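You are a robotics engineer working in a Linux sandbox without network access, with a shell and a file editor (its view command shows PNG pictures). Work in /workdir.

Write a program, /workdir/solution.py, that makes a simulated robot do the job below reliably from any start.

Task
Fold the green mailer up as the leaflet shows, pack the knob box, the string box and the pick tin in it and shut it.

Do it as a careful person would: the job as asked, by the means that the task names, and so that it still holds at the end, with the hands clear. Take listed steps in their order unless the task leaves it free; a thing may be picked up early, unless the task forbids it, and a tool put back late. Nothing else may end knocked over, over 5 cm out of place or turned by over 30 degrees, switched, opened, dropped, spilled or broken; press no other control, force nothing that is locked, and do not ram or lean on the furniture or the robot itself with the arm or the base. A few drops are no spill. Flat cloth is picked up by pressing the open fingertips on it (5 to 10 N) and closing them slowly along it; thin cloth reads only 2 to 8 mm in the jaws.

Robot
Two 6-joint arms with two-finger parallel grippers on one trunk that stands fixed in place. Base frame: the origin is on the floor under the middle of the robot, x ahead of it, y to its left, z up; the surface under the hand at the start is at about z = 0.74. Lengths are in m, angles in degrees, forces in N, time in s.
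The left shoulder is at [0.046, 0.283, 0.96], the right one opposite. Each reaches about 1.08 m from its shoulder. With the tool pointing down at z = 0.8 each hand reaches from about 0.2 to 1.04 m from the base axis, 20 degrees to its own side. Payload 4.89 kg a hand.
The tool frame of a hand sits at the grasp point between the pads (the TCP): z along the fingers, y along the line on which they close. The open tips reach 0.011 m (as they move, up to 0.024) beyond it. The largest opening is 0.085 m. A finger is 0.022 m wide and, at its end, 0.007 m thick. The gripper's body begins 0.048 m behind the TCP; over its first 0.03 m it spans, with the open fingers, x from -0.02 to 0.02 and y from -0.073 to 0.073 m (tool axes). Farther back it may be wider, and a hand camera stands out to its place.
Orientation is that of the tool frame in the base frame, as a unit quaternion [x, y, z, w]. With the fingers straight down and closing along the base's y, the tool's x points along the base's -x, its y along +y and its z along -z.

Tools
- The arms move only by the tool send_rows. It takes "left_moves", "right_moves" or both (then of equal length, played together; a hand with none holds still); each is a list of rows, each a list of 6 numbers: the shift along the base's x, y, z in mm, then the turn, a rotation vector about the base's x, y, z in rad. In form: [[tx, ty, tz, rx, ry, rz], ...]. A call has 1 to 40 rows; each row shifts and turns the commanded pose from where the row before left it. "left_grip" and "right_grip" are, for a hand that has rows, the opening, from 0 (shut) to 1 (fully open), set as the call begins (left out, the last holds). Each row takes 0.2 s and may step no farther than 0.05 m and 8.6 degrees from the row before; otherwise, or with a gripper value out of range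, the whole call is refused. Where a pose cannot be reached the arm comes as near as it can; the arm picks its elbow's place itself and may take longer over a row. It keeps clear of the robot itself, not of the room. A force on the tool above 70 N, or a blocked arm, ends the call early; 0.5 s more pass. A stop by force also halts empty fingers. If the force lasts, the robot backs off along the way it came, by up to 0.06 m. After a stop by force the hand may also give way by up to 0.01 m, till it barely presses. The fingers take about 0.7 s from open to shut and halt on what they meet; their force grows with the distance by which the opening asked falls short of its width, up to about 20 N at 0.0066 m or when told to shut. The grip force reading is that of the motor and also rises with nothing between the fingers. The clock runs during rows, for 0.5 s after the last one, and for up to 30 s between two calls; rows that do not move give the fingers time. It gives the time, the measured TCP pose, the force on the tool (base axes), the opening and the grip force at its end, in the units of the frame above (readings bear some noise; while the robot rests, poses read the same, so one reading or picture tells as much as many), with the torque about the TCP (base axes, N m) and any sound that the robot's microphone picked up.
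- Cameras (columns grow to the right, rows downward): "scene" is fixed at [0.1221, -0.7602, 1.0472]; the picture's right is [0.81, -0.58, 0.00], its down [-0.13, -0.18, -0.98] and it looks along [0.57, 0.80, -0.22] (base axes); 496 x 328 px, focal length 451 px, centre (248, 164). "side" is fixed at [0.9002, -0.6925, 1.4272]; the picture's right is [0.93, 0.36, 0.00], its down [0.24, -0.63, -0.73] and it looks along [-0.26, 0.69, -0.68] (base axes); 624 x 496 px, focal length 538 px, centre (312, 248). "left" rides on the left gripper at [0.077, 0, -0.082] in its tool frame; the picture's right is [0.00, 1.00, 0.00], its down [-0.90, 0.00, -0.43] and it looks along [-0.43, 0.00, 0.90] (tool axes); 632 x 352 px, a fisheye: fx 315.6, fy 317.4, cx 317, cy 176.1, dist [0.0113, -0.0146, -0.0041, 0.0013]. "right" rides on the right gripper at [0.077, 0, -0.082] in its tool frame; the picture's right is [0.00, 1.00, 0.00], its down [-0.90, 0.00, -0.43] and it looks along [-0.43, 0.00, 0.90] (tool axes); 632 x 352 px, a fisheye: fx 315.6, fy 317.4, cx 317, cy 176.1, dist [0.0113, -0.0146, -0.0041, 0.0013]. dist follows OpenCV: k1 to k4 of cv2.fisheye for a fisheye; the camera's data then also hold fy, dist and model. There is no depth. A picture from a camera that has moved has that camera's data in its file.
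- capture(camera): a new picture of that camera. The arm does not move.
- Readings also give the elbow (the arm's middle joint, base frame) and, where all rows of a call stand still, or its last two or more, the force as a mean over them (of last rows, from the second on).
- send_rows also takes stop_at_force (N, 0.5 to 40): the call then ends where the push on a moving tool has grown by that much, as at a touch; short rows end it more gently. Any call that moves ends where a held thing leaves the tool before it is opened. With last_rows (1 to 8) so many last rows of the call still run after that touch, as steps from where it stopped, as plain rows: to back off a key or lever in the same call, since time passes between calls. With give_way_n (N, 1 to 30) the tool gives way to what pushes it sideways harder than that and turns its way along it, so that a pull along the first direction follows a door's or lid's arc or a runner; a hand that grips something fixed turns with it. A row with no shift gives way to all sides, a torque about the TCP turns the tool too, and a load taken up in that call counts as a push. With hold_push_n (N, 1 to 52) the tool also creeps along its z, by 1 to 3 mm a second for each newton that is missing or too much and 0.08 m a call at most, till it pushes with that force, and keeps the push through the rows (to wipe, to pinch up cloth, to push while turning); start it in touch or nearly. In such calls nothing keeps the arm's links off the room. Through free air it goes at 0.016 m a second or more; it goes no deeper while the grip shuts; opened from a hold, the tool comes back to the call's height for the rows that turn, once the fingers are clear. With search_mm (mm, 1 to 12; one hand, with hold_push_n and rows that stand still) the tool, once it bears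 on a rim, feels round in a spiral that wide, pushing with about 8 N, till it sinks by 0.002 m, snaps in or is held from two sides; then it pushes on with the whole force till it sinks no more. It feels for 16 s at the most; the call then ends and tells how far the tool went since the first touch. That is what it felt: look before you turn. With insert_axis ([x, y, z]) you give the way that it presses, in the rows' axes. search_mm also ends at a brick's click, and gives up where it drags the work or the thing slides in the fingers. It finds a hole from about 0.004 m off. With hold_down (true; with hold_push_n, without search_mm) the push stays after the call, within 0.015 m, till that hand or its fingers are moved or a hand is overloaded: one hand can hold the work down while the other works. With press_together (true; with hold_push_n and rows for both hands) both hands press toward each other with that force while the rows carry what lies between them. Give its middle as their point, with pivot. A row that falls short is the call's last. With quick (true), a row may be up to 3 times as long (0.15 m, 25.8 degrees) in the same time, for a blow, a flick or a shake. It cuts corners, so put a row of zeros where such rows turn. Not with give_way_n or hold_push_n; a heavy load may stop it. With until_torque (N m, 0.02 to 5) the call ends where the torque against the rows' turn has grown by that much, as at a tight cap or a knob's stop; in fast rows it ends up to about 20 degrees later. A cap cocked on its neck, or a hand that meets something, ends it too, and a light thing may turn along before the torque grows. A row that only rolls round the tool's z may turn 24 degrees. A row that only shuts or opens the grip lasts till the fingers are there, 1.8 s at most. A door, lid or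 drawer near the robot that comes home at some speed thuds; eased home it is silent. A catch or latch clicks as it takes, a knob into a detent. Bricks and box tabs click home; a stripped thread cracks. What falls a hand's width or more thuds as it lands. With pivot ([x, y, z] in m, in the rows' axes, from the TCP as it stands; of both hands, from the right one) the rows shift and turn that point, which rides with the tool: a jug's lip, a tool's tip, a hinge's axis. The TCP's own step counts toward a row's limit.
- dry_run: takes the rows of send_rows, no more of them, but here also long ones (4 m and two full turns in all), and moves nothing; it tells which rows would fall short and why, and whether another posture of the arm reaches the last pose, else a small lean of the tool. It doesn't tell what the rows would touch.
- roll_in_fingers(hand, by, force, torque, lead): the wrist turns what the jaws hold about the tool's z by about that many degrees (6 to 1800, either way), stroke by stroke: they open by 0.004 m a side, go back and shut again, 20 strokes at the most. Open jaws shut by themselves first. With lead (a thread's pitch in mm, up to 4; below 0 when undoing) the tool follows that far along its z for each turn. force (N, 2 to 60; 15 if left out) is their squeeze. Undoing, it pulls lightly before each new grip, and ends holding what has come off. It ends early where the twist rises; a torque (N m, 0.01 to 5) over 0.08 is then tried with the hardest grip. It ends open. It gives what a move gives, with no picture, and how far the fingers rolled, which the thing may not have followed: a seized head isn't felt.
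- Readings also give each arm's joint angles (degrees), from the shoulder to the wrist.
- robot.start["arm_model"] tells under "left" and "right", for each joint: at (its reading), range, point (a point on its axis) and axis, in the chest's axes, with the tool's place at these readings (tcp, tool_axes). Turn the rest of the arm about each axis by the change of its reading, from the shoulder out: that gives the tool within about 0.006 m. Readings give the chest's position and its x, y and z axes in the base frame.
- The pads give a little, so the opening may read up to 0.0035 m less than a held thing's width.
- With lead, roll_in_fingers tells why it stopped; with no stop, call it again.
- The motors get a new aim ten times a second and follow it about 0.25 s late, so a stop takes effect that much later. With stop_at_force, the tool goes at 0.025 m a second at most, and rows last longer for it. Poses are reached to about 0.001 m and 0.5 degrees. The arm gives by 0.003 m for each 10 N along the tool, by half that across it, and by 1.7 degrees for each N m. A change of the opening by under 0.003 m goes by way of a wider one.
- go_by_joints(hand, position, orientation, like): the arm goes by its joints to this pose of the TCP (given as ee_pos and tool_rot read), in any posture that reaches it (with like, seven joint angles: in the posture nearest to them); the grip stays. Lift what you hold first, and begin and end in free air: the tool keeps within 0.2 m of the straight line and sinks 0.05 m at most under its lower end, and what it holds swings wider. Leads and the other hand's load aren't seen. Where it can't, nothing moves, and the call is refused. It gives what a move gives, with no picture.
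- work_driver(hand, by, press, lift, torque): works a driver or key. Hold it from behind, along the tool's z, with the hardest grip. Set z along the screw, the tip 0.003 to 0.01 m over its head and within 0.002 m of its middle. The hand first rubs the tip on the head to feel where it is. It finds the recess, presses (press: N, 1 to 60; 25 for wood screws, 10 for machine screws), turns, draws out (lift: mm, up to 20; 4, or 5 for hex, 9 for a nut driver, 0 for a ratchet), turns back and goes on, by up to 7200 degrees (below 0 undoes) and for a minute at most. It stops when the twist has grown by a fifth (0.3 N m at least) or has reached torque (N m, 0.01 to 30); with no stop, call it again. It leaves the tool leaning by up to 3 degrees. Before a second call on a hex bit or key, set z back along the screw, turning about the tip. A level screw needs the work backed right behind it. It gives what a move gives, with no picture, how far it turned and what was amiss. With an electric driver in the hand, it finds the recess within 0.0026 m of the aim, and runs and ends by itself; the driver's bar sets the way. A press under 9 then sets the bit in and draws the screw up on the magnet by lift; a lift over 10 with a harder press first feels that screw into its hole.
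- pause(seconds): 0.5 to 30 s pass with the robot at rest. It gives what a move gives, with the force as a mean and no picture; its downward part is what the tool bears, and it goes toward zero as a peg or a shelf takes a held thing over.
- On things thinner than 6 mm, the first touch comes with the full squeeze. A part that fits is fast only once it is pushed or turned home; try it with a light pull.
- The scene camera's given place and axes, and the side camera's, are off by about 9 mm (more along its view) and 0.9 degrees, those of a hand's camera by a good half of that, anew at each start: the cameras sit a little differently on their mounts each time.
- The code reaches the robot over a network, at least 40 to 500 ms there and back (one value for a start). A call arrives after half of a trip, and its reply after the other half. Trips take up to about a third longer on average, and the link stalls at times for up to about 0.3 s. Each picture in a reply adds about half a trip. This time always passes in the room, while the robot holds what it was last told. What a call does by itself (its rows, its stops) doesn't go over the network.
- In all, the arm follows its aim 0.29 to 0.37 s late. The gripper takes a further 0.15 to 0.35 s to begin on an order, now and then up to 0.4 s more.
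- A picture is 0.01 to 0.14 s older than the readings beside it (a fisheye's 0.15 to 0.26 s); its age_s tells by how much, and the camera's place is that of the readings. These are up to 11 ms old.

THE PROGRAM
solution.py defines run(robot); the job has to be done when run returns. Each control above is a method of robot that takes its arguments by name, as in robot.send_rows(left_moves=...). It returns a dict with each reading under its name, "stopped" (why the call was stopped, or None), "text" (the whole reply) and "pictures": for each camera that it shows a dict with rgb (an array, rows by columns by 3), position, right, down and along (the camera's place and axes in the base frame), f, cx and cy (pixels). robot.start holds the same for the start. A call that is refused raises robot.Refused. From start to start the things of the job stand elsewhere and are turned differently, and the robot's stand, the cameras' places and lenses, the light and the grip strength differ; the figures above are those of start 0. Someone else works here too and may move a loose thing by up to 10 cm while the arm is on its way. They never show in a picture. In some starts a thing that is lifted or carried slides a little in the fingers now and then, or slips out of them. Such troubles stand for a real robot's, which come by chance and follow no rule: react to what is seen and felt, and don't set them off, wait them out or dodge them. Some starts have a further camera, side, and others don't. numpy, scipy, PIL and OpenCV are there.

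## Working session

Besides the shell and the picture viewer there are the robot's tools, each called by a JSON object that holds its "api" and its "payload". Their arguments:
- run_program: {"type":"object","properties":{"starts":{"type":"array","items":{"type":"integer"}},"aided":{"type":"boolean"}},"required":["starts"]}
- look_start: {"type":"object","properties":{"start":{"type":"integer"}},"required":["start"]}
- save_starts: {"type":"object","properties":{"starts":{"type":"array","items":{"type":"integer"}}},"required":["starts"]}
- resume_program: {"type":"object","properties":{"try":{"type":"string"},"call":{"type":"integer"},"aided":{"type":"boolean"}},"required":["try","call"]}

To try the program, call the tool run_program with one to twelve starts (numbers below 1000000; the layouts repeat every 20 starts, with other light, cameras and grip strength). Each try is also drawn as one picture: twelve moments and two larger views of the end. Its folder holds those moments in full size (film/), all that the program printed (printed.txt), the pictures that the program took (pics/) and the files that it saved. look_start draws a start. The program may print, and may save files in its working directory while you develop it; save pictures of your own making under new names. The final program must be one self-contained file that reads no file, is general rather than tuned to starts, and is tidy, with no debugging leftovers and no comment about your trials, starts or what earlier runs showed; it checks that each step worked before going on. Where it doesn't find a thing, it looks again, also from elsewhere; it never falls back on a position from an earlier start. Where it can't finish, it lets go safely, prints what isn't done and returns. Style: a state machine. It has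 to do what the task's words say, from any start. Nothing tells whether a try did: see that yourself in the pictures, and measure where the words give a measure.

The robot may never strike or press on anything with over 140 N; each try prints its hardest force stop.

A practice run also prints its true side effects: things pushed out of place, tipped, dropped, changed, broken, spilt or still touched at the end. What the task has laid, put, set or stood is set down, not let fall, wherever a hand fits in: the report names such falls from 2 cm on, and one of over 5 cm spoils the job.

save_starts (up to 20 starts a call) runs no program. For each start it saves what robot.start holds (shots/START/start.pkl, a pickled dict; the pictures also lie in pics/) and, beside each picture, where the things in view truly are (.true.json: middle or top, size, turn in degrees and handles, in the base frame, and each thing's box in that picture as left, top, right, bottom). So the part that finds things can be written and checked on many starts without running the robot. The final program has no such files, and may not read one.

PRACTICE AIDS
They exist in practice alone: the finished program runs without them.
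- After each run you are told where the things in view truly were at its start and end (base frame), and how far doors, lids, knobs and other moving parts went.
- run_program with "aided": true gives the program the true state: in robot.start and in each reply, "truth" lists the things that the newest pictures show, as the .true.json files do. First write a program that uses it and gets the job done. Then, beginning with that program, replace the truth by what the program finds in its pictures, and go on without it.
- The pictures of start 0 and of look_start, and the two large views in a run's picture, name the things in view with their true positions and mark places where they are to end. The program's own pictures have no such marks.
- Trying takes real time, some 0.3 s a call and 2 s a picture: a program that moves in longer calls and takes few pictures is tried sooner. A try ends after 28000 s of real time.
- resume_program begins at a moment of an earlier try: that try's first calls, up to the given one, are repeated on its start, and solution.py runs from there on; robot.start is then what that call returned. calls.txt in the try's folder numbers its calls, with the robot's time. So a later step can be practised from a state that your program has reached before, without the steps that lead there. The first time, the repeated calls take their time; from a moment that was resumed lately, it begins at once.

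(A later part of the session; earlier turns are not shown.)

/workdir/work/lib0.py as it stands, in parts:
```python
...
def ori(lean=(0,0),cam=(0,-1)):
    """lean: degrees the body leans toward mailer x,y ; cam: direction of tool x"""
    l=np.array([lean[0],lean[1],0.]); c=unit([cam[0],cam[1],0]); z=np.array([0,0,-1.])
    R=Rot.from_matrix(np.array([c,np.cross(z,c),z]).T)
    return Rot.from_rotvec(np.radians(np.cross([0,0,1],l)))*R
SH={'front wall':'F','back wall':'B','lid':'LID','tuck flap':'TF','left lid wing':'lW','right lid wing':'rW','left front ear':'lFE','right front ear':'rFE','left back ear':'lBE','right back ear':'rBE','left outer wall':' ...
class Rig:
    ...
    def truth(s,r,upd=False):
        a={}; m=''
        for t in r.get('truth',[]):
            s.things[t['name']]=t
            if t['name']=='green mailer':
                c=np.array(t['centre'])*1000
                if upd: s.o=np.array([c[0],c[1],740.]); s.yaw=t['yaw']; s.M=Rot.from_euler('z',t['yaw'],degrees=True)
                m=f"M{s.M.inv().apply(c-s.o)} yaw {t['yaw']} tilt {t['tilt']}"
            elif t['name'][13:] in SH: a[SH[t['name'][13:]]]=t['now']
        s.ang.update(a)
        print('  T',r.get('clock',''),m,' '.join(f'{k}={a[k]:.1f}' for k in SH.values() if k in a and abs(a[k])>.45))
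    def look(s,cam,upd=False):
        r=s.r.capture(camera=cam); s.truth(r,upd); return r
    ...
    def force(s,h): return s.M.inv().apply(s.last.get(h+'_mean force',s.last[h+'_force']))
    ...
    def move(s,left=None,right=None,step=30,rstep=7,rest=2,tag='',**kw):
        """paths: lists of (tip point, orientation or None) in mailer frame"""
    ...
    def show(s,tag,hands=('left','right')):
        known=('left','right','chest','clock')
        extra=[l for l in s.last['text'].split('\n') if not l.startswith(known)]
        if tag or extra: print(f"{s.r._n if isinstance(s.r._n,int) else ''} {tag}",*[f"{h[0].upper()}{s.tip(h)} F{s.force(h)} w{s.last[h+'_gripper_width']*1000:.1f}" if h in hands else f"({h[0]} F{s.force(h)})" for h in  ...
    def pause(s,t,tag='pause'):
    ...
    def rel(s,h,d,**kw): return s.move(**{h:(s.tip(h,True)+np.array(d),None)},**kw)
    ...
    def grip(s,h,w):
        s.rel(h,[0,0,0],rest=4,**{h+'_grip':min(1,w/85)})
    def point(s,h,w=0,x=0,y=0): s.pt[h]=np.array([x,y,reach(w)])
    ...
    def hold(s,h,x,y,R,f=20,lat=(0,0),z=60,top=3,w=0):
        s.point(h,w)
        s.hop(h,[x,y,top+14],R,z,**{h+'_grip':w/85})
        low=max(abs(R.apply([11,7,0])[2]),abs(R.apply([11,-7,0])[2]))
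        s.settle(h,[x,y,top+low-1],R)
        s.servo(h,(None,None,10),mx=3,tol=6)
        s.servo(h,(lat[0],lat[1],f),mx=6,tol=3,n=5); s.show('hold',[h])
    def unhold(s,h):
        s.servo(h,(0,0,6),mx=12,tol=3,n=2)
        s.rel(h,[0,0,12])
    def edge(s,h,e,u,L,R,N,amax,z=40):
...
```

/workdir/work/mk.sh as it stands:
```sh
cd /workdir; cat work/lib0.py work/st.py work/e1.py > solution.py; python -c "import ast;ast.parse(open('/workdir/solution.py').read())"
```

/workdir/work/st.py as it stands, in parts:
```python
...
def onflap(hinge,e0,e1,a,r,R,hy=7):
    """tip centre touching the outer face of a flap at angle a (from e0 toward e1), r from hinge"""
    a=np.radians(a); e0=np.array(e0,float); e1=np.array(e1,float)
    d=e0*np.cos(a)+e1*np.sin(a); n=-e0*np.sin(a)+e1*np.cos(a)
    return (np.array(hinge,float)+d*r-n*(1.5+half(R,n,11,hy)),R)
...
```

{"api": "resume_program", "payload": {"try": "015_start14", "call": 78, "aided": true}}

```text
start 14: the program ran to its end; ended at 216 s after 13 calls; force stops 0; side effects: parts box left roll is still touched; parts box left inner is still touched; picture: runs/016_start14/film.png
truly, at the start (base frame, m): green mailer middle [0.493, -0.163, 0.741], turned -82.0 degrees; knob box middle [0.46, 0.192, 0.751], turned -141.0 degrees; green mailer inside top [0.497, -0.163, 0.743], turned -82.0 degrees; string box middle [0.725, 0.044, 0.749], turned 26.0 degrees; pick tin middle [0.621, 0.091, 0.748], turned 115.0 degrees; green mailer right back ear middle [0.589, -0.268, 0.741], turned to 0.0 degrees (shut 90.0, open 0.0); green mailer right wall top middle [0.516, -0.324, 0.741], turned to -0.0 degrees (shut 90.0, open 0.0); green mailer right outer wall middle [0.511, -0.291, 0.741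], turned to -0.0 degrees (shut 90.0, open 0.0); green mailer right lid wing middle [0.669, -0.248, 0.741], turned to 0.0 degrees (shut 90.0, open 0.0); green mailer right inner wall middle [0.521, -0.357, 0.741], turned to -0.0 degrees (shut 90.0, open 0.0); green mailer back wall middle [0.574, -0.151, 0.741], turned to -0.0 degrees (shut 90.0, open 0.0); green mailer right front ear middle [0.43, -0.291, 0.741], turned to -0.0 degrees (shut 90.0, open 0.0); green mailer lid middle [0.653, -0.14, 0.741], turned to -0.0 degrees (shut 90.0, open 0.0); saddle bridge middle [0.61, 0.283, 0.747], turned -87.0 degrees; tailpiece middle [0.61, 0.22, 0.746], turned -93.0 degrees; dome knob middle [0.71, 0.283, 0.749], turned -90.0 degrees
truly, at the end (base frame, m): green mailer middle [0.493, -0.163, 0.742], turned -82.0 degrees; knob box middle [0.46, 0.192, 0.751], turned -141.0 degrees; green mailer inside top [0.497, -0.162, 0.743], turned -82.0 degrees; string box middle [0.725, 0.044, 0.749], turned 26.0 degrees; pick tin middle [0.621, 0.091, 0.748], turned 115.0 degrees; green mailer left wall top middle [0.469, -0.002, 0.741], turned to -1.0 degrees (shut 90.0, open 0.0); green mailer left outer wall middle [0.474, -0.035, 0.741], turned to -0.0 degrees (shut 90.0, open 0.0); green mailer left inner wall middle [0.465, 0.031, 0.741], turned to 1.1 degrees (shut 90.0, open 0.0); green mailer right wall top middle [0.517, -0.324, 0.742], turned to 0.1 degrees (shut 90.0, open 0.0); green mailer right inner wall middle [0.522, -0.357, 0.742], turned to -0.0 degrees (shut 90.0, open 0.0); green mailer left back ear middle [0.536, -0.038, 0.769], turned to -10.6 degrees (shut 90.0, open 0.0); green mailer left front ear middle [0.412, -0.06, 0.77], turned to -33.8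 degrees (shut 90.0, open 0.0); green mailer right outer wall middle [0.512, -0.291, 0.742], turned to -0.0 degrees (shut 90.0, open 0.0); green mailer right back ear middle [0.542, -0.255, 0.774], turned to 82.1 degrees (shut 90.0, open 0.0); green mailer right front ear middle [0.478, -0.267, 0.771], turned to 76.8 degrees (shut 90.0, open 0.0); green mailer right lid wing middle [0.579, -0.261, 0.851], turned to 0.0 degrees (shut 90.0, open 0.0)
truly, parts that move: green mailer right back ear turns from 90 (shut) to 0 (open) degrees: 0 at the start, -24.3 to 150.2 on the way, 82.1 at the end; green mailer right wall top turns from 90 (shut) to 0 (open) degrees: -0 at the start, -0 to 0.1 on the way, 0.1 at the end; green mailer right outer wall turns from 90 (shut) to 0 (open) degrees: -0 at the start, -0 to 0.2 on the way, -0 at the end; green mailer right lid wing turns from 90 (shut) to 0 (open) degrees: 0 at the start, 0 to 0 on the way, 0 at the end; green mailer right inner wall turns from 90 (shut) to 0 (open) degrees: -0 at the start, -0 to -0 on the way, -0 at the end; green mailer back wall turns from 90 (shut) to 0 (open) degrees: -0 at the start, -0 to 146.6 on the way, 80 at the end; green mailer right front ear turns from 90 (shut) to 0 (open) degrees: -0 at the start, -65.7 to 140.7 on the way, 76.8 at the end; green mailer lid turns from 90 (shut) to 0 (open) degrees: -0 at the start, -0 to 9.1 on the way, 1 at the end
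  T 181.9 M[0. 0. 2.] yaw -80.0 tilt 0 F=93.2 lFE=-33.9 rFE=-33.9 lBE=-10.7 rBE=-10.7 lT=-0.9 lI=1.1
3 be90 (l F[-0.  -0.  35.4]) R[104.8  17.2  13.5] F[1.3 0.2 0.3] w0.0
  T  M[ 0.5 -3.1  2. ] yaw -81.0 tilt 0 lFE=-33.8 rFE=-33.8 lBE=-10.7 rBE=85.2 lT=-1.0 lI=1.1
5 beM (l F[-0.1 -0.2 35.4]) R[72.7 23.7 13.8] F[ 0.8 -0.2  0.1] w0.0
  T  M[ 0.5 -3.1  2. ] yaw -81.0 tilt 0 B=80.9 lFE=-33.8 rFE=-33.8 lBE=-10.7 rBE=150.2 lT=-1.0 lI=1.1
  T  M[ 0.5 -3.1  2. ] yaw -81.0 tilt 0 lFE=-33.8 rFE=-33.8 lBE=-10.7 rBE=82.2 lT=-1.0 lI=1.1
9 fe90 (l F[-0.1 -0.4 35.2]) R[103.8 -19.3  12.7] F[ 0.8 -0.3 -0.2] w0.0
  T  M[ 0.5 -3.1  2. ] yaw -81.0 tilt 0 lFE=-33.8 rFE=89.8 lBE=-10.7 rBE=82.1 lT=-1.0 lI=1.1
11 feM (l F[-0.3 -0.2 35.3]) R[ 74.6 -23.7  12.6] F[0.9 0.5 0.5] w0.0
  T  M[ 0.3 -4.1  2. ] yaw -81.0 tilt 0 F=91.0 B=80.0 lFE=-33.8 rFE=140.7 lBE=-10.6 rBE=82.1 lT=-1.0 lI=1.1
  T  M[ 0.3 -4.1  2. ] yaw -82.0 tilt 0 lFE=-33.8 rFE=76.8 lBE=-10.6 rBE=82.1 lT=-1.0 lI=1.1
```

```bash
cd /workdir; cat >> work/st.py <<'EOF'
def side_a(g,s):
    h='right' if s>0 else 'left'; o='left' if s>0 else 'right'
    g.edge(h,(226.3*s,-25),(-s,0),60,ori(),10,55,z=70)
def side_b(g,s):
    h='right' if s>0 else 'left'; o='left' if s>0 else 'right'
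    y=-8; g.point(h)
    O=lambda l:ori((l*s,-8))
    def pol(p): r=np.interp(p,[4,20,60,90],[121,102,92,88]); p=np.radians(p); return ([s*(98.3+r*np.cos(p)),y,1.5+r*np.sin(p)],O(45))
    g.move(**{h:[([250*s,y,40],O(45)),([240*s,y,10],None),pol(4)]+[pol(p) for p in np.linspace(4,40,8)]},tag='p40',rest=3); g.look(h)
    g.move(**{h:[pol(p) for p in np.linspace(40,90,8)]},tag='p90',rest=3); g.look(h)
    sy=np.sign(O(0).apply([0,1,0])[0])*s
    g.point(h,40,0,sy*20)
    g.move(**{h:[([115*s,y,72],O(35))]},rest=5,**{h+'_grip':40/85},tag='open'); g.look(h)
    g.move(**{h:[([102*s,y,68],O(30)),([101.5*s,y,45],O(30))]},step=5,rest=3,tag='phi90'); g.look(h)
    g.move(**{h:[([101*s,y,22],O(0))]},step=4,rstep=4,rest=3,tag='down'); g.look(h)
    for w in (28,18,0):
        g.point(h,max(w,9),0,sy*max(w,9.6)/2)
        g.move(**{h:[([100*s,y,18],O(0))]},step=2,rest=4,tag=f'w{w}',**{h+'_grip':w/85}); g.look(h)
    g.grip(h,25); g.look(h)
EOF
cat > work/e1.py <<'EOF'
def run(robot):
    g=Rig(robot)
    g.point('left',75); g.unhold('left'); g.look('right',True)
    g.hold('left',-30,-5,ori((-15,-12)),35,(-4,0),z=90)
    side_a(g,1); g.look('right',True); side_b(g,1)
EOF
sh work/mk.sh; tail -1 runs/016_start14/calls.txt
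```

```text
91 215.6 s capture
```

{"api": "resume_program", "payload": {"try": "016_start14", "call": 91, "aided": true}}

```text
start 14: the program ran to its end; ended at 304 s after 42 calls; force stops 0; side effects: parts box is still touched; parts box right inner is still touched; picture: runs/017_start14/film.png
truly, at the start (base frame, m): green mailer middle [0.493, -0.163, 0.741], turned -82.0 degrees; knob box middle [0.46, 0.192, 0.751], turned -141.0 degrees; green mailer inside top [0.497, -0.163, 0.743], turned -82.0 degrees; string box middle [0.725, 0.044, 0.749], turned 26.0 degrees; pick tin middle [0.621, 0.091, 0.748], turned 115.0 degrees; green mailer right back ear middle [0.589, -0.268, 0.741], turned to 0.0 degrees (shut 90.0, open 0.0); green mailer right wall top middle [0.516, -0.324, 0.741], turned to -0.0 degrees (shut 90.0, open 0.0); green mailer right outer wall middle [0.511, -0.291, 0.741], turned to -0.0 degrees (shut 90.0, open 0.0); green mailer right lid wing middle [0.669, -0.248, 0.741], turned to 0.0 degrees (shut 90.0, open 0.0); green mailer right inner wall middle [0.521, -0.357, 0.741], turned to -0.0 degrees (shut 90.0, open 0.0); green mailer back wall middle [0.574, -0.151, 0.741], turned to -0.0 degrees (shut 90.0, open 0.0); green mailer right front ear middle [0.43, -0.291, 0.741], turned to -0.0 degrees (shut 90.0, open 0.0); green mailer lid middle [0.653, -0.14, 0.741], turned to -0.0 degrees (shut 90.0, open 0.0); saddle bridge middle [0.61, 0.283, 0.747], turned -87.0 degrees; tailpiece middle [0.61, 0.22, 0.746], turned -93.0 degrees; dome knob middle [0.71, 0.283, 0.749], turned -90.0 degrees
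truly, at the end (base frame, m): green mailer middle [0.492, -0.163, 0.741], turned -82.0 degrees; knob box middle [0.46, 0.192, 0.751], turned -141.0 degrees; green mailer inside top [0.496, -0.162, 0.743], turned -82.0 degrees; string box middle [0.725, 0.044, 0.749], turned 26.0 degrees; pick tin middle [0.621, 0.091, 0.748], turned 115.0 degrees; green mailer right inner wall middle [0.509, -0.279, 0.798], turned to 111.3 degrees (shut 90.0, open 0.0); green mailer right front ear middle [0.475, -0.265, 0.773], turned to 80.0 degrees (shut 90.0, open 0.0); green mailer right outer wall middle [0.51, -0.282, 0.763], turned to 44.5 degrees (shut 90.0, open 0.0); green mailer right back ear middle [0.539, -0.252, 0.774], turned to 88.1 degrees (shut 90.0, open 0.0); green mailer right wall top middle [0.513, -0.305, 0.787], turned to 8.7 degrees (shut 90.0, open 0.0); green mailer front wall middle [0.438, -0.171, 0.772], turned to 84.5 degrees (shut 90.0, open 0.0); green mailer back wall middle [0.548, -0.155, 0.772], turned to 81.3 degrees (shut 90.0, open 0.0); green mailer left front ear middle [0.409, -0.06, 0.769], turned to -33.7 degrees (shut 90.0, open 0.0); green mailer left outer wall middle [0.473, -0.035, 0.742], turned to 0.5 degrees (shut 90.0, open 0.0); green mailer right lid wing middle [0.575, -0.261, 0.851], turned to 0.0 degrees (shut 90.0, open 0.0); green mailer left back ear middle [0.534, -0.038, 0.77], turned to -10.6 degrees (shut 90.0, open 0.0)
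truly, parts that move: green mailer right back ear turns from 90 (shut) to 0 (open) degrees: 0 at the start, -10.7 to 150.2 on the way, 88.1 at the end; green mailer right wall top turns from 90 (shut) to 0 (open) degrees: -0 at the start, -0.4 to 11.5 on the way, 8.7 at the end; green mailer right outer wall turns from 90 (shut) to 0 (open) degrees: -0 at the start, -0.1 to 62.4 on the way, 44.5 at the end; green mailer right lid wing turns from 90 (shut) to 0 (open) degrees: 0 at the start, 0 to 0 on the way, 0 at the end; green mailer right inner wall turns from 90 (shut) to 0 (open) degrees: -0 at the start, -0 to 111.3 on the way, 111.3 at the end; green mailer back wall turns from 90 (shut) to 0 (open) degrees: -0 at the start, -0 to 85.7 on the way, 81.3 at the end; green mailer right front ear turns from 90 (shut) to 0 (open) degrees: -0 at the start, -33.9 to 140.7 on the way, 80 at the end; green mailer lid turns from 90 (shut) to 0 (open) degrees: -0 at the start, -0 to 0.9 on the way, 0.9 at the end
  T 215.6 M[0. 0. 2.] yaw -82.0 tilt 0 lFE=-33.8 rFE=76.8 lBE=-10.6 rBE=82.1 lT=-1.0 lI=1.1
4  L[-156.8   -3.8   12.2] F[-0.3 -0.4 -0.2] w77.9 (r F[-0.4 -0.2  0.1]) stopped in row 3 (left hand): the held thing left the tool; the commanded pose is now the measured one
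  T  M[0. 0. 2.] yaw -82.0 tilt 0 lFE=-33.8 rFE=76.7 lBE=-10.6 rBE=82.1 lI=0.7
13 hold L[-28.6  -4.    4.4] F[-4.6 -0.1 32.5] w0.0 (r F[-0.1  0.1 -0. ])
22 edge (l F[-4.5 -0.4 32.5]) R[230.2 -25.9  -0.1] F[11.2  0.9  1.4] w0.0
23 arc (l F[-4.2  0.  32.4]) R[202.5 -26.3  50.9] F[5.3 0.9 5.8] w0.0
  T  M[0. 0. 1.] yaw -82.0 tilt 0 F=88.4 B=79.9 LID=0.9 lFE=-33.8 rFE=76.7 lBE=-10.6 rI=20.9
26 p40 (l F[-4.8 -0.1 32.1]) R[170.3  -9.9  64.3] F[ 1.1 -0.2  0.1] w0.0
  T  M[0. 0. 1.] yaw -82.0 tilt 0 F=88.4 B=79.9 lFE=-33.8 rFE=76.7 lBE=-10.6 rBE=82.1 lO=0.6 rO=10.0 rT=11.4 rI=67.7
28 p90 (l F[-4.3 -0.2 32.3]) R[95.1 -9.6 89.4] F[0.8 0.1 0.6] w0.0
  T  M[0. 0. 1.] yaw -82.0 tilt 0 F=83.5 B=79.9 lFE=-33.8 rFE=82.1 lBE=-10.6 rBE=82.1 lO=0.6 rO=55.0 rT=11.5 rI=79.2
30 open (l F[-4.4 -0.4 32.3]) R[112.3  -9.3  72. ] F[0.7 0.4 1. ] w39.9
  T  M[0. 0. 1.] yaw -82.0 tilt 0 F=83.5 B=79.9 lFE=-33.8 rFE=76.7 lBE=-10.6 rBE=82.1 lO=0.6 rO=33.5 rT=10.7 rI=101.3
32 phi90 (l F[-4.   0.1 32.5]) R[99.1 -8.2 46.1] F[2.6 1.5 4.8] w43.7
  T  M[0. 0. 1.] yaw -82.0 tilt 0 F=83.2 B=81.0 lFE=-33.8 rFE=106.1 lBE=-10.6 rBE=113.9 lO=0.6 rO=52.5 rT=10.2 rI=109.5
34 down (l F[-3.7  0.6 31.7]) R[103.4  -6.9  34.2] F[12.6 -3.1 26.8] w46.0
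  T  M[0. 0. 1.] yaw -82.0 tilt 0 F=85.3 B=84.6 lFE=-33.8 rFE=123.0 lBE=-10.6 rBE=132.9 lO=0.6 rO=62.4 rT=10.4 rI=107.5
36 w28 (l F[-4.6  0.6 31.7]) R[101.5  -6.8  30.8] F[11.  -0.7 28.3] w46.8
  T  M[0. 0. 1.] yaw -82.0 tilt 0 F=84.4 B=82.6 lFE=-33.8 rFE=110.1 lBE=-10.6 rBE=121.6 lO=0.6 rO=58.5 rT=10.9 rI=107.5
38 w18 (l F[-5.1  0.5 31.8]) R[101.2  -6.7  27.4] F[10.6  1.7 23.1] w47.7
  T  M[0. 0. 1.] yaw -82.0 tilt 0 F=84.1 B=81.3 lFE=-33.7 rFE=97.5 lBE=-10.6 rBE=110.1 lO=0.6 rO=54.1 rT=11.3 rI=107.6
40 w0 (l F[-5.1 -0.  32.4]) R[99.9 -6.9 25.7] F[ 8.2  1.3 18.5] w48.2
  T  M[0. 0. 1.] yaw -82.0 tilt 0 F=84.3 B=81.0 lFE=-33.7 rFE=90.2 lBE=-10.6 rBE=102.9 lO=0.5 rO=51.2 rT=11.3 rI=107.9
  T  M[0. 0. 1.] yaw -82.0 tilt 0 F=84.5 B=81.3 lFE=-33.7 rFE=80.0 lBE=-10.6 rBE=88.0 lO=0.5 rO=44.5 rT=8.7 rI=111.3
```

```bash
cd /workdir; python - <<'EOF'
p='work/st.py'; s=open(p).read()
i=s.index('def side_b')
s=s[:i]+'''def side_b(g,s):
    h='right' if s>0 else 'left'; o='left' if s>0 else 'right'
    y=-8; g.point(h)
    O=lambda l:ori((l*s,-8))
    def pol(p,r,l=55): p=np.radians(p); return ([s*(98.3+r*np.cos(p)),y,1.5+r*np.sin(p)],O(l))
    rr=lambda p:np.interp(p,[4,10,25,80],[119,113,108,100])
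    g.move(**{h:[([250*s,y,40],O(55)),([240*s,y,10],None)]+[pol(p,rr(p)) for p in np.linspace(4,40,8)]},tag='p40',rest=3); g.look(h)
    g.move(**{h:[pol(p,rr(p)) for p in np.linspace(40,90,8)]},tag='p90',rest=3); g.look(h)
    g.move(**{h:[pol(70,105),pol(45,115),pol(25,115),pol(12,95),pol(14,58)]},tag='round',rest=3); g.look(h)
    g.move(**{h:[pol(p,52) for p in np.linspace(18,78,10)]},tag='up',rest=3); g.look(h)
    sy=np.sign(O(0).apply([0,1,0])[0])*s
    g.move(**{h:[([115*s,y,42],O(55))]},rest=0)
    g.point(h,40,0,sy*20)
    g.move(**{h:[([128*s,y,28],O(55))]},rest=5,**{h+'_grip':40/85},tag='open'); g.look(h)
    g.move(**{h:[([120*s,y,48],None),([102*s,y,50],None)]},step=5,rest=3,tag='A'); g.look(h)
    g.move(**{h:[([101.5*s,y,45],O(25))]},step=5,rest=3,tag='phi90'); g.look(h)
    g.move(**{h:[([101*s,y,22],O(0))]},step=4,rstep=4,rest=3,tag='down'); g.look(h)
    for w in (28,18,0):
        g.point(h,max(w,9),0,sy*max(w,9.6)/2)
        g.move(**{h:[([100*s,y,18],O(0))]},step=2,rest=4,tag=f'w{w}',**{h+'_grip':w/85}); g.look(h)
    g.grip(h,25); g.look(h)
'''
open(p,'w').write(s)
EOF
cat > work/e1.py <<'EOF'
def run(robot):
    g=Rig(robot)
    side_b(g,1)
EOF
sh work/mk.sh; grep capture runs/017_start14/calls.txt | sed -n '17,20p'
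```

```text
115 264.9 s capture
117 270.7 s capture
119 274.5 s capture
121 277.5 s capture
```

{"api": "resume_program", "payload": {"try": "017_start14", "call": 115, "aided": true}}

```text
start 14: the program ran to its end; ended at 310 s after 25 calls; force stops 0; side effects: parts box is still touched; parts box right inner is still touched; picture: runs/018_start14/film.png
truly, at the start (base frame, m): green mailer middle [0.493, -0.163, 0.741], turned -82.0 degrees; knob box middle [0.46, 0.192, 0.751], turned -141.0 degrees; green mailer inside top [0.497, -0.163, 0.743], turned -82.0 degrees; string box middle [0.725, 0.044, 0.749], turned 26.0 degrees; pick tin middle [0.621, 0.091, 0.748], turned 115.0 degrees; green mailer right back ear middle [0.589, -0.268, 0.741], turned to 0.0 degrees (shut 90.0, open 0.0); green mailer right wall top middle [0.516, -0.324, 0.741], turned to -0.0 degrees (shut 90.0, open 0.0); green mailer right outer wall middle [0.511, -0.291, 0.741], turned to -0.0 degrees (shut 90.0, open 0.0); green mailer right lid wing middle [0.669, -0.248, 0.741], turned to 0.0 degrees (shut 90.0, open 0.0); green mailer right inner wall middle [0.521, -0.357, 0.741], turned to -0.0 degrees (shut 90.0, open 0.0); green mailer back wall middle [0.574, -0.151, 0.741], turned to -0.0 degrees (shut 90.0, open 0.0); green mailer right front ear middle [0.43, -0.291, 0.741], turned to -0.0 degrees (shut 90.0, open 0.0); green mailer lid middle [0.653, -0.14, 0.741], turned to -0.0 degrees (shut 90.0, open 0.0); saddle bridge middle [0.61, 0.283, 0.747], turned -87.0 degrees; tailpiece middle [0.61, 0.22, 0.746], turned -93.0 degrees; dome knob middle [0.71, 0.283, 0.749], turned -90.0 degrees
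truly, at the end (base frame, m): green mailer middle [0.492, -0.163, 0.741], turned -82.0 degrees; knob box middle [0.46, 0.192, 0.751], turned -141.0 degrees; green mailer inside top [0.496, -0.163, 0.743], turned -82.0 degrees; string box middle [0.725, 0.044, 0.749], turned 26.0 degrees; pick tin middle [0.621, 0.091, 0.748], turned 115.0 degrees; green mailer right inner wall middle [0.505, -0.25, 0.776], turned to 104.9 degrees (shut 90.0, open 0.0); green mailer right outer wall middle [0.506, -0.261, 0.772], turned to 89.3 degrees (shut 90.0, open 0.0); green mailer right front ear middle [0.473, -0.262, 0.774], turned to 89.3 degrees (shut 90.0, open 0.0); green mailer right wall top middle [0.506, -0.258, 0.804], turned to 64.5 degrees (shut 90.0, open 0.0); green mailer right back ear middle [0.539, -0.253, 0.774], turned to 89.3 degrees (shut 90.0, open 0.0); green mailer front wall middle [0.437, -0.172, 0.771], turned to 81.5 degrees (shut 90.0, open 0.0); green mailer back wall middle [0.548, -0.155, 0.772], turned to 80.7 degrees (shut 90.0, open 0.0); green mailer left outer wall middle [0.473, -0.036, 0.742], turned to 0.1 degrees (shut 90.0, open 0.0); green mailer left front ear middle [0.408, -0.061, 0.768], turned to -33.7 degrees (shut 90.0, open 0.0); green mailer left back ear middle [0.535, -0.039, 0.769], turned to -10.5 degrees (shut 90.0, open 0.0); green mailer right lid wing middle [0.576, -0.262, 0.851], turned to 0.0 degrees (shut 90.0, open 0.0)
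truly, parts that move: green mailer right back ear turns from 90 (shut) to 0 (open) degrees: 0 at the start, 0 to 104.4 on the way, 89.3 at the end; green mailer right wall top turns from 90 (shut) to 0 (open) degrees: -0 at the start, -0.4 to 71.2 on the way, 64.5 at the end; green mailer right outer wall turns from 90 (shut) to 0 (open) degrees: -0 at the start, -0.1 to 92.7 on the way, 89.3 at the end; green mailer right lid wing turns from 90 (shut) to 0 (open) degrees: 0 at the start, 0 to 0 on the way, 0 at the end; green mailer right inner wall turns from 90 (shut) to 0 (open) degrees: -0 at the start, -0 to 111.4 on the way, 104.9 at the end; green mailer back wall turns from 90 (shut) to 0 (open) degrees: -0 at the start, -0 to 80.7 on the way, 80.7 at the end; green mailer right front ear turns from 90 (shut) to 0 (open) degrees: -0 at the start, -0 to 107.3 on the way, 89.3 at the end; green mailer lid turns from 90 (shut) to 0 (open) degrees: -0 at the start, -0 to 0.9 on the way, 0.8 at the end
  T 264.9 M[0. 0. 1.] yaw -82.0 tilt 0 F=88.4 B=79.9 LID=0.9 lFE=-33.8 rFE=76.7 lBE=-10.6 rI=20.9
2 p40 (l F[-3.8 -0.1 31.9]) R[180.3  -9.   68.6] F[ 0.4 -0.1 -0.4] w0.0
  T  M[0. 0. 1.] yaw -82.0 tilt 0 F=87.7 B=79.9 LID=0.9 lFE=-33.8 rFE=77.1 lBE=-10.6 rBE=82.1 rO=24.4 rT=8.7 rI=37.4
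4 p90 (l F[-3.5  0.1 32.2]) R[ 98.2  -9.  100.2] F[0.7 0.5 1.1] w0.0
  T  M[0. 0. 1.] yaw -82.0 tilt 0 F=83.3 B=79.8 lFE=-33.8 rFE=85.8 lBE=-10.6 rBE=84.6 rO=71.4 rT=10.8 rI=42.6
6 round (l F[-3.4 -0.1 32.1]) R[154.4  -8.1  13.2] F[ 0.   0.3 -0.1] w0.0
  T  M[0. 0. 1.] yaw -82.0 tilt 0 F=83.3 B=79.8 LID=0.8 lFE=-33.8 rFE=76.7 lBE=-10.6 rBE=82.2 rO=36.6 rT=1.5 rI=22.5
8 up (l F[-3.5 -0.1 31.9]) R[109.6  -8.4  51. ] F[ 1.  -0.3 -0.5] w0.0
  T  M[0. 0. 1.] yaw -82.0 tilt 0 F=81.5 B=79.8 lFE=-33.8 rFE=87.8 lBE=-10.6 rBE=87.6 rO=82.7 rT=1.1 rI=22.0
11 open (l F[-3.3 -0.2 32.2]) R[129.4  -7.   26.8] F[ 1.   0.2 -0.6] w39.6
  T  M[0. 0. 1.] yaw -82.0 tilt 0 F=81.5 B=79.8 lFE=-33.8 rFE=88.9 lBE=-10.6 rBE=88.8 rO=87.3 rT=0.9 rI=21.7
13 A (l F[-3.1 -0.  31.9]) R[102.8  -7.9  48.8] F[ 3.7 -0.2  1.9] w40.9
  T  M[0. 0. 1.] yaw -82.0 tilt 0 F=81.3 B=79.6 lFE=-33.7 rFE=107.3 lBE=-10.6 rBE=104.4 rO=92.7 rT=13.2 rI=38.8
15 phi90 (l F[-2.8  0.3 31.8]) R[100.9  -7.9  45. ] F[ 1.  -0.   2.3] w40.1
  T  M[0. 0. 1.] yaw -82.0 tilt 0 F=81.3 B=79.5 lFE=-33.7 rFE=94.0 lBE=-10.6 rBE=93.3 rO=90.9 rT=58.6 rI=42.0
17 down (l F[-2.7 -0.  31.9]) R[100.2  -8.2  21. ] F[-0.1 -0.6  1.4] w40.5
  T  M[0. 0. 1.] yaw -82.0 tilt 0 F=81.4 B=79.8 lFE=-33.7 rFE=89.5 lBE=-10.6 rBE=92.5 rO=89.9 rT=71.2 rI=73.8
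19 w28 (l F[-3. -0. 32.]) R[100.1  -9.3  16.3] F[1.8 1.1 1.8] w28.4
  T  M[0. 0. 1.] yaw -82.0 tilt 0 F=81.5 B=79.8 lFE=-33.7 rFE=89.3 lBE=-10.6 rBE=90.9 rO=89.4 rT=71.2 rI=87.3
21 w18 (l F[-2.7  0.2 32.1]) R[100.3  -9.2  16.3] F[ 2.3 -2.9  0.7] w17.7
  T  M[0. 0. 1.] yaw -82.0 tilt 0 F=81.5 B=80.0 lFE=-33.7 rFE=89.4 lBE=-10.6 rBE=90.1 rO=89.6 rT=70.8 rI=99.5
23 w0 (l F[-2.6  0.1 32.3]) R[100.4  -8.4  16.4] F[ 0.3 -1.2  0.1] w9.2
  T  M[0. 0. 1.] yaw -82.0 tilt 0 F=81.5 B=80.5 lFE=-33.7 rFE=89.5 lBE=-10.6 rBE=89.5 rO=90.0 rT=68.7 rI=111.4
  T  M[0. 0. 1.] yaw -82.0 tilt 0 F=81.5 B=80.7 lFE=-33.7 rFE=89.3 lBE=-10.5 rBE=89.3 rO=89.3 rT=64.5 rI=104.9
```

```bash
cd /workdir; cat > work/e1.py <<'EOF'
def run(robot):
    g=Rig(robot); h='right'; g.point(h,9)
    for i in range(3):
        g.rel(h,[0,0,-4],step=2,rest=3,tag='dn'); g.look(h)
    g.grip(h,30); g.look(h); g.look('side'); g.look('left')
EOF
sh work/mk.sh; tail -4 runs/018_start14/calls.txt; ls runs/018_start14/pics | tail -3
```

```text
137 306.5 s send_rows
138 306.9 s capture
139 309.7 s send_rows
140 310.1 s capture
178_right.png
180_right.json
180_right.png
```

{"api": "resume_program", "payload": {"try": "018_start14", "call": 138, "aided": true}}

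```text
start 14: the program ran to its end; ended at 320 s after 10 calls; force stops 0; side effects: parts box is still touched; parts box right inner is still touched; picture: runs/019_start14/film.png
truly, at the start (base frame, m): green mailer middle [0.493, -0.163, 0.741], turned -82.0 degrees; knob box middle [0.46, 0.192, 0.751], turned -141.0 degrees; green mailer inside top [0.497, -0.163, 0.743], turned -82.0 degrees; string box middle [0.725, 0.044, 0.749], turned 26.0 degrees; pick tin middle [0.621, 0.091, 0.748], turned 115.0 degrees; green mailer right back ear middle [0.589, -0.268, 0.741], turned to 0.0 degrees (shut 90.0, open 0.0); green mailer right wall top middle [0.516, -0.324, 0.741], turned to -0.0 degrees (shut 90.0, open 0.0); green mailer right outer wall middle [0.511, -0.291, 0.741], turned to -0.0 degrees (shut 90.0, open 0.0); green mailer right lid wing middle [0.669, -0.248, 0.741], turned to 0.0 degrees (shut 90.0, open 0.0); green mailer right inner wall middle [0.521, -0.357, 0.741], turned to -0.0 degrees (shut 90.0, open 0.0); green mailer back wall middle [0.574, -0.151, 0.741], turned to -0.0 degrees (shut 90.0, open 0.0); green mailer right front ear middle [0.43, -0.291, 0.741], turned to -0.0 degrees (shut 90.0, open 0.0); green mailer lid middle [0.653, -0.14, 0.741], turned to -0.0 degrees (shut 90.0, open 0.0); saddle bridge middle [0.61, 0.283, 0.747], turned -87.0 degrees; tailpiece middle [0.61, 0.22, 0.746], turned -93.0 degrees; dome knob middle [0.71, 0.283, 0.749], turned -90.0 degrees
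truly, at the end (base frame, m): green mailer middle [0.492, -0.164, 0.741], turned -82.0 degrees; knob box middle [0.46, 0.192, 0.751], turned -141.0 degrees; green mailer inside top [0.496, -0.163, 0.743], turned -82.0 degrees; string box middle [0.725, 0.044, 0.749], turned 26.0 degrees; pick tin middle [0.621, 0.091, 0.748], turned 115.0 degrees; green mailer right outer wall middle [0.507, -0.261, 0.772], turned to 89.2 degrees (shut 90.0, open 0.0); green mailer right inner wall middle [0.505, -0.249, 0.777], turned to 103.6 degrees (shut 90.0, open 0.0); green mailer right front ear middle [0.473, -0.263, 0.774], turned to 89.3 degrees (shut 90.0, open 0.0); green mailer right wall top middle [0.506, -0.258, 0.804], turned to 63.7 degrees (shut 90.0, open 0.0); green mailer right back ear middle [0.54, -0.253, 0.774], turned to 89.3 degrees (shut 90.0, open 0.0); green mailer front wall middle [0.437, -0.172, 0.771], turned to 81.5 degrees (shut 90.0, open 0.0); green mailer back wall middle [0.548, -0.155, 0.772], turned to 81.2 degrees (shut 90.0, open 0.0); green mailer left outer wall middle [0.473, -0.036, 0.742], turned to 0.1 degrees (shut 90.0, open 0.0); green mailer left front ear middle [0.408, -0.061, 0.768], turned to -33.7 degrees (shut 90.0, open 0.0); green mailer left back ear middle [0.535, -0.039, 0.77], turned to -10.5 degrees (shut 90.0, open 0.0); green mailer right lid wing middle [0.575, -0.262, 0.851], turned to 0.0 degrees (shut 90.0, open 0.0)
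truly, parts that move: green mailer right back ear turns from 90 (shut) to 0 (open) degrees: 0 at the start, 0 to 104.4 on the way, 89.3 at the end; green mailer right wall top turns from 90 (shut) to 0 (open) degrees: -0 at the start, -0.4 to 71.2 on the way, 63.7 at the end; green mailer right outer wall turns from 90 (shut) to 0 (open) degrees: -0 at the start, -0 to 92.7 on the way, 89.2 at the end; green mailer right lid wing turns from 90 (shut) to 0 (open) degrees: 0 at the start, 0 to 0 on the way, 0 at the end; green mailer right inner wall turns from 90 (shut) to 0 (open) degrees: -0 at the start, -0 to 111.7 on the way, 103.6 at the end; green mailer back wall turns from 90 (shut) to 0 (open) degrees: -0 at the start, -0 to 81.2 on the way, 81.2 at the end; green mailer right front ear turns from 90 (shut) to 0 (open) degrees: -0 at the start, -0 to 107.3 on the way, 89.3 at the end; green mailer lid turns from 90 (shut) to 0 (open) degrees: -0 at the start, -0 to 0.9 on the way, 0.8 at the end
  T 306.9 M[0. 0. 1.] yaw -82.0 tilt 0 F=81.5 B=80.5 lFE=-33.7 rFE=89.5 lBE=-10.6 rBE=89.5 rO=90.0 rT=68.7 rI=111.4
2 dn (l F[-2.4  0.4 31.5]) R[95.5 -8.2 16.1] F[ 0.9 -1.3  6.3] w9.1
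  T  M[0. 0. 1.] yaw -82.0 tilt 0 F=81.5 B=80.8 lFE=-33.7 rFE=89.5 lBE=-10.5 rBE=89.5 rO=90.0 rT=68.3 rI=111.7
4 dn (l F[-1.8  0.9 31.2]) R[95.5 -8.1 16.1] F[ 0.9 -4.4 19.4] w9.1
  T  M[0. 0. 1.] yaw -82.0 tilt 0 F=81.5 B=80.9 lFE=-33.7 rFE=89.5 lBE=-10.5 rBE=89.5 rO=90.0 rT=68.4 rI=111.6
6 dn (l F[-1.4  1.6 30.8]) R[95.6 -7.9 15.9] F[-1.7 -8.6 30.1] w9.1
  T  M[0. 0. 1.] yaw -82.0 tilt 0 F=81.5 B=81.0 lFE=-33.7 rFE=89.5 lBE=-10.5 rBE=89.5 rO=90.0 rT=70.3 rI=109.8
  T  M[ 1.  -0.1  1. ] yaw -82.0 tilt 0 F=81.5 B=81.2 lFE=-33.7 rFE=89.3 lBE=-10.5 rBE=89.3 rO=89.2 rT=63.7 rI=103.6
  T  M[ 1.  -0.1  1. ] yaw -82.0 tilt 0 F=81.5 B=81.2 lFE=-33.7 rFE=89.3 lBE=-10.5 rBE=89.3 rO=89.2 rT=63.7 rI=103.6
  T  M[ 1.  -0.1  1. ] yaw -82.0 tilt 0 F=81.5 B=81.2 lFE=-33.7 rFE=89.3 lBE=-10.5 rBE=89.3 rO=89.2 rT=63.7 rI=103.6
```

```bash
cd /workdir; python - <<'EOF'
p='work/lib0.py'; s=open(p).read()
s=s.replace("""        s.ang.update(a)
        print('  T',r.get('clock',''),m,' '.join(f'{k}={a[k]:.1f}' for k in SH.values() if k in a and abs(a[k])>.45))""","""        print('  T',m if m!=getattr(s,'m0','') else '',' '.join(f'{k}={a[k]:.1f}' for k in SH.values() if k in a and abs(a[k]-s.ang.get(k,0))>.45))
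        s.ang.update({k:v for k,v in a.items() if abs(v-s.ang.get(k,0))>.45}); s.m0=m""")
s=s.replace("""f"({h[0]} F{s.force(h)})" for""","""(f"({h[0]} F{s.force(h)})" if 0 else '') for""")
open(p,'w').write(s)
EOF
cat > work/e1.py <<'EOF'
def run(robot):
    g=Rig(robot); h='right'; R=ori((15,0))
    H=[60,-51.6,1.5]; f=lambda a,r=46:onflap(H,[0,-1,0],[0,0,1],a,r,R)
    b=lambda a,r=50:onflap(H,[0,1,0],[0,0,1],180-a,r,R)
    def cyc(aa):
        g.move(right=[([60,-90,80],None),([60,-20,80],None),b(105)])
        for a in aa:
            g.move(right=[b(a)],step=5,tag=f'out{a}',rest=3); g.look('left'); g.move(right=[b(108)],step=5); g.look('left')
        g.move(right=[([60,-20,80],None),([60,-100,80],None),f(65)])
        g.move(right=[f(90),f(105)],step=5,tag='in',rest=3); g.look('left'); g.move(right=[f(75)],step=5); g.look('left')
    cyc((85,75))
    g.move(right=[f(a,50) for a in np.linspace(80,137,9)],tag='137',rest=3)
    for i in range(7):
        F=g.force(h)
        g.rel(h,[0,F[1]*.2,-6 if i<4 else -4],step=3,rest=3,tag='dn'); g.look('left')
    g.move(right=[f(a,46) for a in np.linspace(150,75,12)],tag='back',rest=3); g.look('left',True)
    cyc((85,75))
EOF
sh work/mk.sh
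```

```text
(no output)
```

{"api": "resume_program", "payload": {"try": "015_start14", "call": 78, "aided": true}}

```text
start 14: the program ran to its end; ended at 260 s after 45 calls; force stops 0; side effects: parts box left roll is still touched; parts box left inner is still touched; picture: runs/020_start14/film.png
truly, at the start (base frame, m): green mailer middle [0.493, -0.163, 0.741], turned -82.0 degrees; knob box middle [0.46, 0.192, 0.751], turned -141.0 degrees; green mailer inside top [0.497, -0.163, 0.743], turned -82.0 degrees; string box middle [0.725, 0.044, 0.749], turned 26.0 degrees; pick tin middle [0.621, 0.091, 0.748], turned 115.0 degrees; green mailer right back ear middle [0.589, -0.268, 0.741], turned to 0.0 degrees (shut 90.0, open 0.0); green mailer right wall top middle [0.516, -0.324, 0.741], turned to -0.0 degrees (shut 90.0, open 0.0); green mailer right outer wall middle [0.511, -0.291, 0.741], turned to -0.0 degrees (shut 90.0, open 0.0); green mailer right lid wing middle [0.669, -0.248, 0.741], turned to 0.0 degrees (shut 90.0, open 0.0); green mailer right inner wall middle [0.521, -0.357, 0.741], turned to -0.0 degrees (shut 90.0, open 0.0); green mailer back wall middle [0.574, -0.151, 0.741], turned to -0.0 degrees (shut 90.0, open 0.0); green mailer right front ear middle [0.43, -0.291, 0.741], turned to -0.0 degrees (shut 90.0, open 0.0); green mailer lid middle [0.653, -0.14, 0.741], turned to -0.0 degrees (shut 90.0, open 0.0); saddle bridge middle [0.61, 0.283, 0.747], turned -87.0 degrees; tailpiece middle [0.61, 0.22, 0.746], turned -93.0 degrees; dome knob middle [0.71, 0.283, 0.749], turned -90.0 degrees
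truly, at the end (base frame, m): green mailer middle [0.493, -0.163, 0.742], turned -82.0 degrees; knob box middle [0.46, 0.192, 0.751], turned -141.0 degrees; green mailer inside top [0.497, -0.162, 0.743], turned -82.0 degrees; string box middle [0.725, 0.044, 0.749], turned 26.0 degrees; pick tin middle [0.621, 0.091, 0.748], turned 115.0 degrees; green mailer left wall top middle [0.469, -0.002, 0.741], turned to -0.5 degrees (shut 90.0, open 0.0); green mailer left outer wall middle [0.474, -0.035, 0.742], turned to -0.7 degrees (shut 90.0, open 0.0); green mailer left inner wall middle [0.465, 0.031, 0.742], turned to 1.4 degrees (shut 90.0, open 0.0); green mailer right front ear middle [0.448, -0.283, 0.772], turned to -40.3 degrees (shut 90.0, open 0.0); green mailer left back ear middle [0.533, -0.039, 0.771], turned to -10.6 degrees (shut 90.0, open 0.0); green mailer front wall middle [0.446, -0.17, 0.772], turned to 96.5 degrees (shut 90.0, open 0.0); green mailer left front ear middle [0.415, -0.062, 0.773], turned to -41.2 degrees (shut 90.0, open 0.0); green mailer right outer wall middle [0.512, -0.291, 0.742], turned to 0.2 degrees (shut 90.0, open 0.0); green mailer left lid wing middle [0.536, -0.047, 0.853], turned to 0.1 degrees (shut 90.0, open 0.0); green mailer right wall top middle [0.517, -0.324, 0.742], turned to 0.0 degrees (shut 90.0, open 0.0); green mailer right back ear middle [0.568, -0.27, 0.77], turned to -10.6 degrees (shut 90.0, open 0.0)
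truly, parts that move: green mailer right back ear turns from 90 (shut) to 0 (open) degrees: 0 at the start, -10.7 to 0 on the way, -10.6 at the end; green mailer right wall top turns from 90 (shut) to 0 (open) degrees: -0 at the start, -0 to -0 on the way, 0 at the end; green mailer right outer wall turns from 90 (shut) to 0 (open) degrees: -0 at the start, -0 to 0.2 on the way, 0.2 at the end; green mailer right lid wing turns from 90 (shut) to 0 (open) degrees: 0 at the start, 0 to 0 on the way, 0 at the end; green mailer right inner wall turns from 90 (shut) to 0 (open) degrees: -0 at the start, -0 to -0 on the way, -0 at the end; green mailer back wall turns from 90 (shut) to 0 (open) degrees: -0 at the start, -0 to 85.7 on the way, 85.6 at the end; green mailer right front ear turns from 90 (shut) to 0 (open) degrees: -0 at the start, -74.1 to -0 on the way, -40.3 at the end; green mailer lid turns from 90 (shut) to 0 (open) degrees: -0 at the start, -0 to -0 on the way, -0 at the end
  T M[0. 0. 2.] yaw -80.0 tilt 0 F=93.2 lFE=-33.9 rFE=-33.9 lBE=-10.7 rBE=-10.7 lT=-0.9 lI=1.1
3 out85  R[ 61.  -44.2  52.7] F[-0.1  0.4  0. ] w0.2
  T M[ 0.8 -1.2  2. ] yaw -80.0 tilt 0 F=85.2
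  T M[ 0.8 -1.2  2. ] yaw -81.0 tilt 0 B=85.7
7 out75  R[ 59.2 -52.6  52.9] F[ 0.   0.9 -0.3] w0.2
  T  F=77.3 rFE=-33.4 lO=-0.6
  T M[ 0.6 -2.1  2. ] yaw -81.0 tilt 0 F=78.6 rFE=-32.8
12 in  R[ 59.9 -53.   49.4] F[-0.4 -1.1 -0.3] w0.2
  T  F=106.6 lO=-0.1
  T  F=93.2
16 137  R[ 60.3 -21.6  44.6] F[-0.3 -0.5  0.7] w0.2
17 dn  R[ 59.8 -23.4  38.2] F[ 0.  -0.7  1.8] w0.2
  T M[ 0.6 -2.1  1. ] yaw -81.0 tilt 0 F=141.4
19 dn  R[ 60.3 -22.9  32.6] F[ 0.1 -0.3  2.8] w0.2
  T  F=146.0
21 dn  R[ 60.4 -22.   28.2] F[-0.3  0.4  8.3] w0.2
  T  F=150.6 lFE=-40.7 rFE=-40.6
23 dn  R[ 60.5 -20.7  23.4] F[ 0.5  1.7 12.4] w0.2
  T  F=156.2 lFE=-57.4 rFE=-57.4
25 dn  R[ 60.3 -20.6  19.5] F[-0.6  1.4 10.4] w0.2
  T  F=159.7 lFE=-68.3 rFE=-68.3
27 dn  R[ 60.2 -19.9  17.7] F[-0.4  1.9 15.1] w0.2
  T  F=161.3 lFE=-74.1 rFE=-74.0
29 dn  R[ 60.3 -20.4  17.3] F[-1.8 -5.2 27.1] w0.2
  T  lFE=-74.7
31 back  R[ 59.1 -76.9  43.6] F[-0.1 -0.2  0. ] w0.2
  T M[0. 0. 2.] yaw -81.0 tilt 0 F=96.5 lFE=-41.4 rFE=-41.2
34 out85  R[ 60.  -44.1  52.8] F[0.1 0.3 0.2] w0.2
  T  F=84.5
  T  
38 out75  R[ 58.9 -53.1  54.3] F[ 0.6  0.9 -0.1] w0.2
  T M[0. 0. 4.] yaw -81.0 tilt 0 F=74.9 lO=-2.7 lT=1.4
  T M[0. 0. 2.] yaw -81.0 tilt 0 F=80.4 rFE=-40.4 lO=-0.7 lT=-0.4
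43 in  R[ 60.2 -52.7  49.8] F[ 0.1 -0.6 -0.1] w0.2
  T M[-0.2 -1.   2. ] yaw -82.0 tilt 0 F=104.7
  T  F=96.5
```

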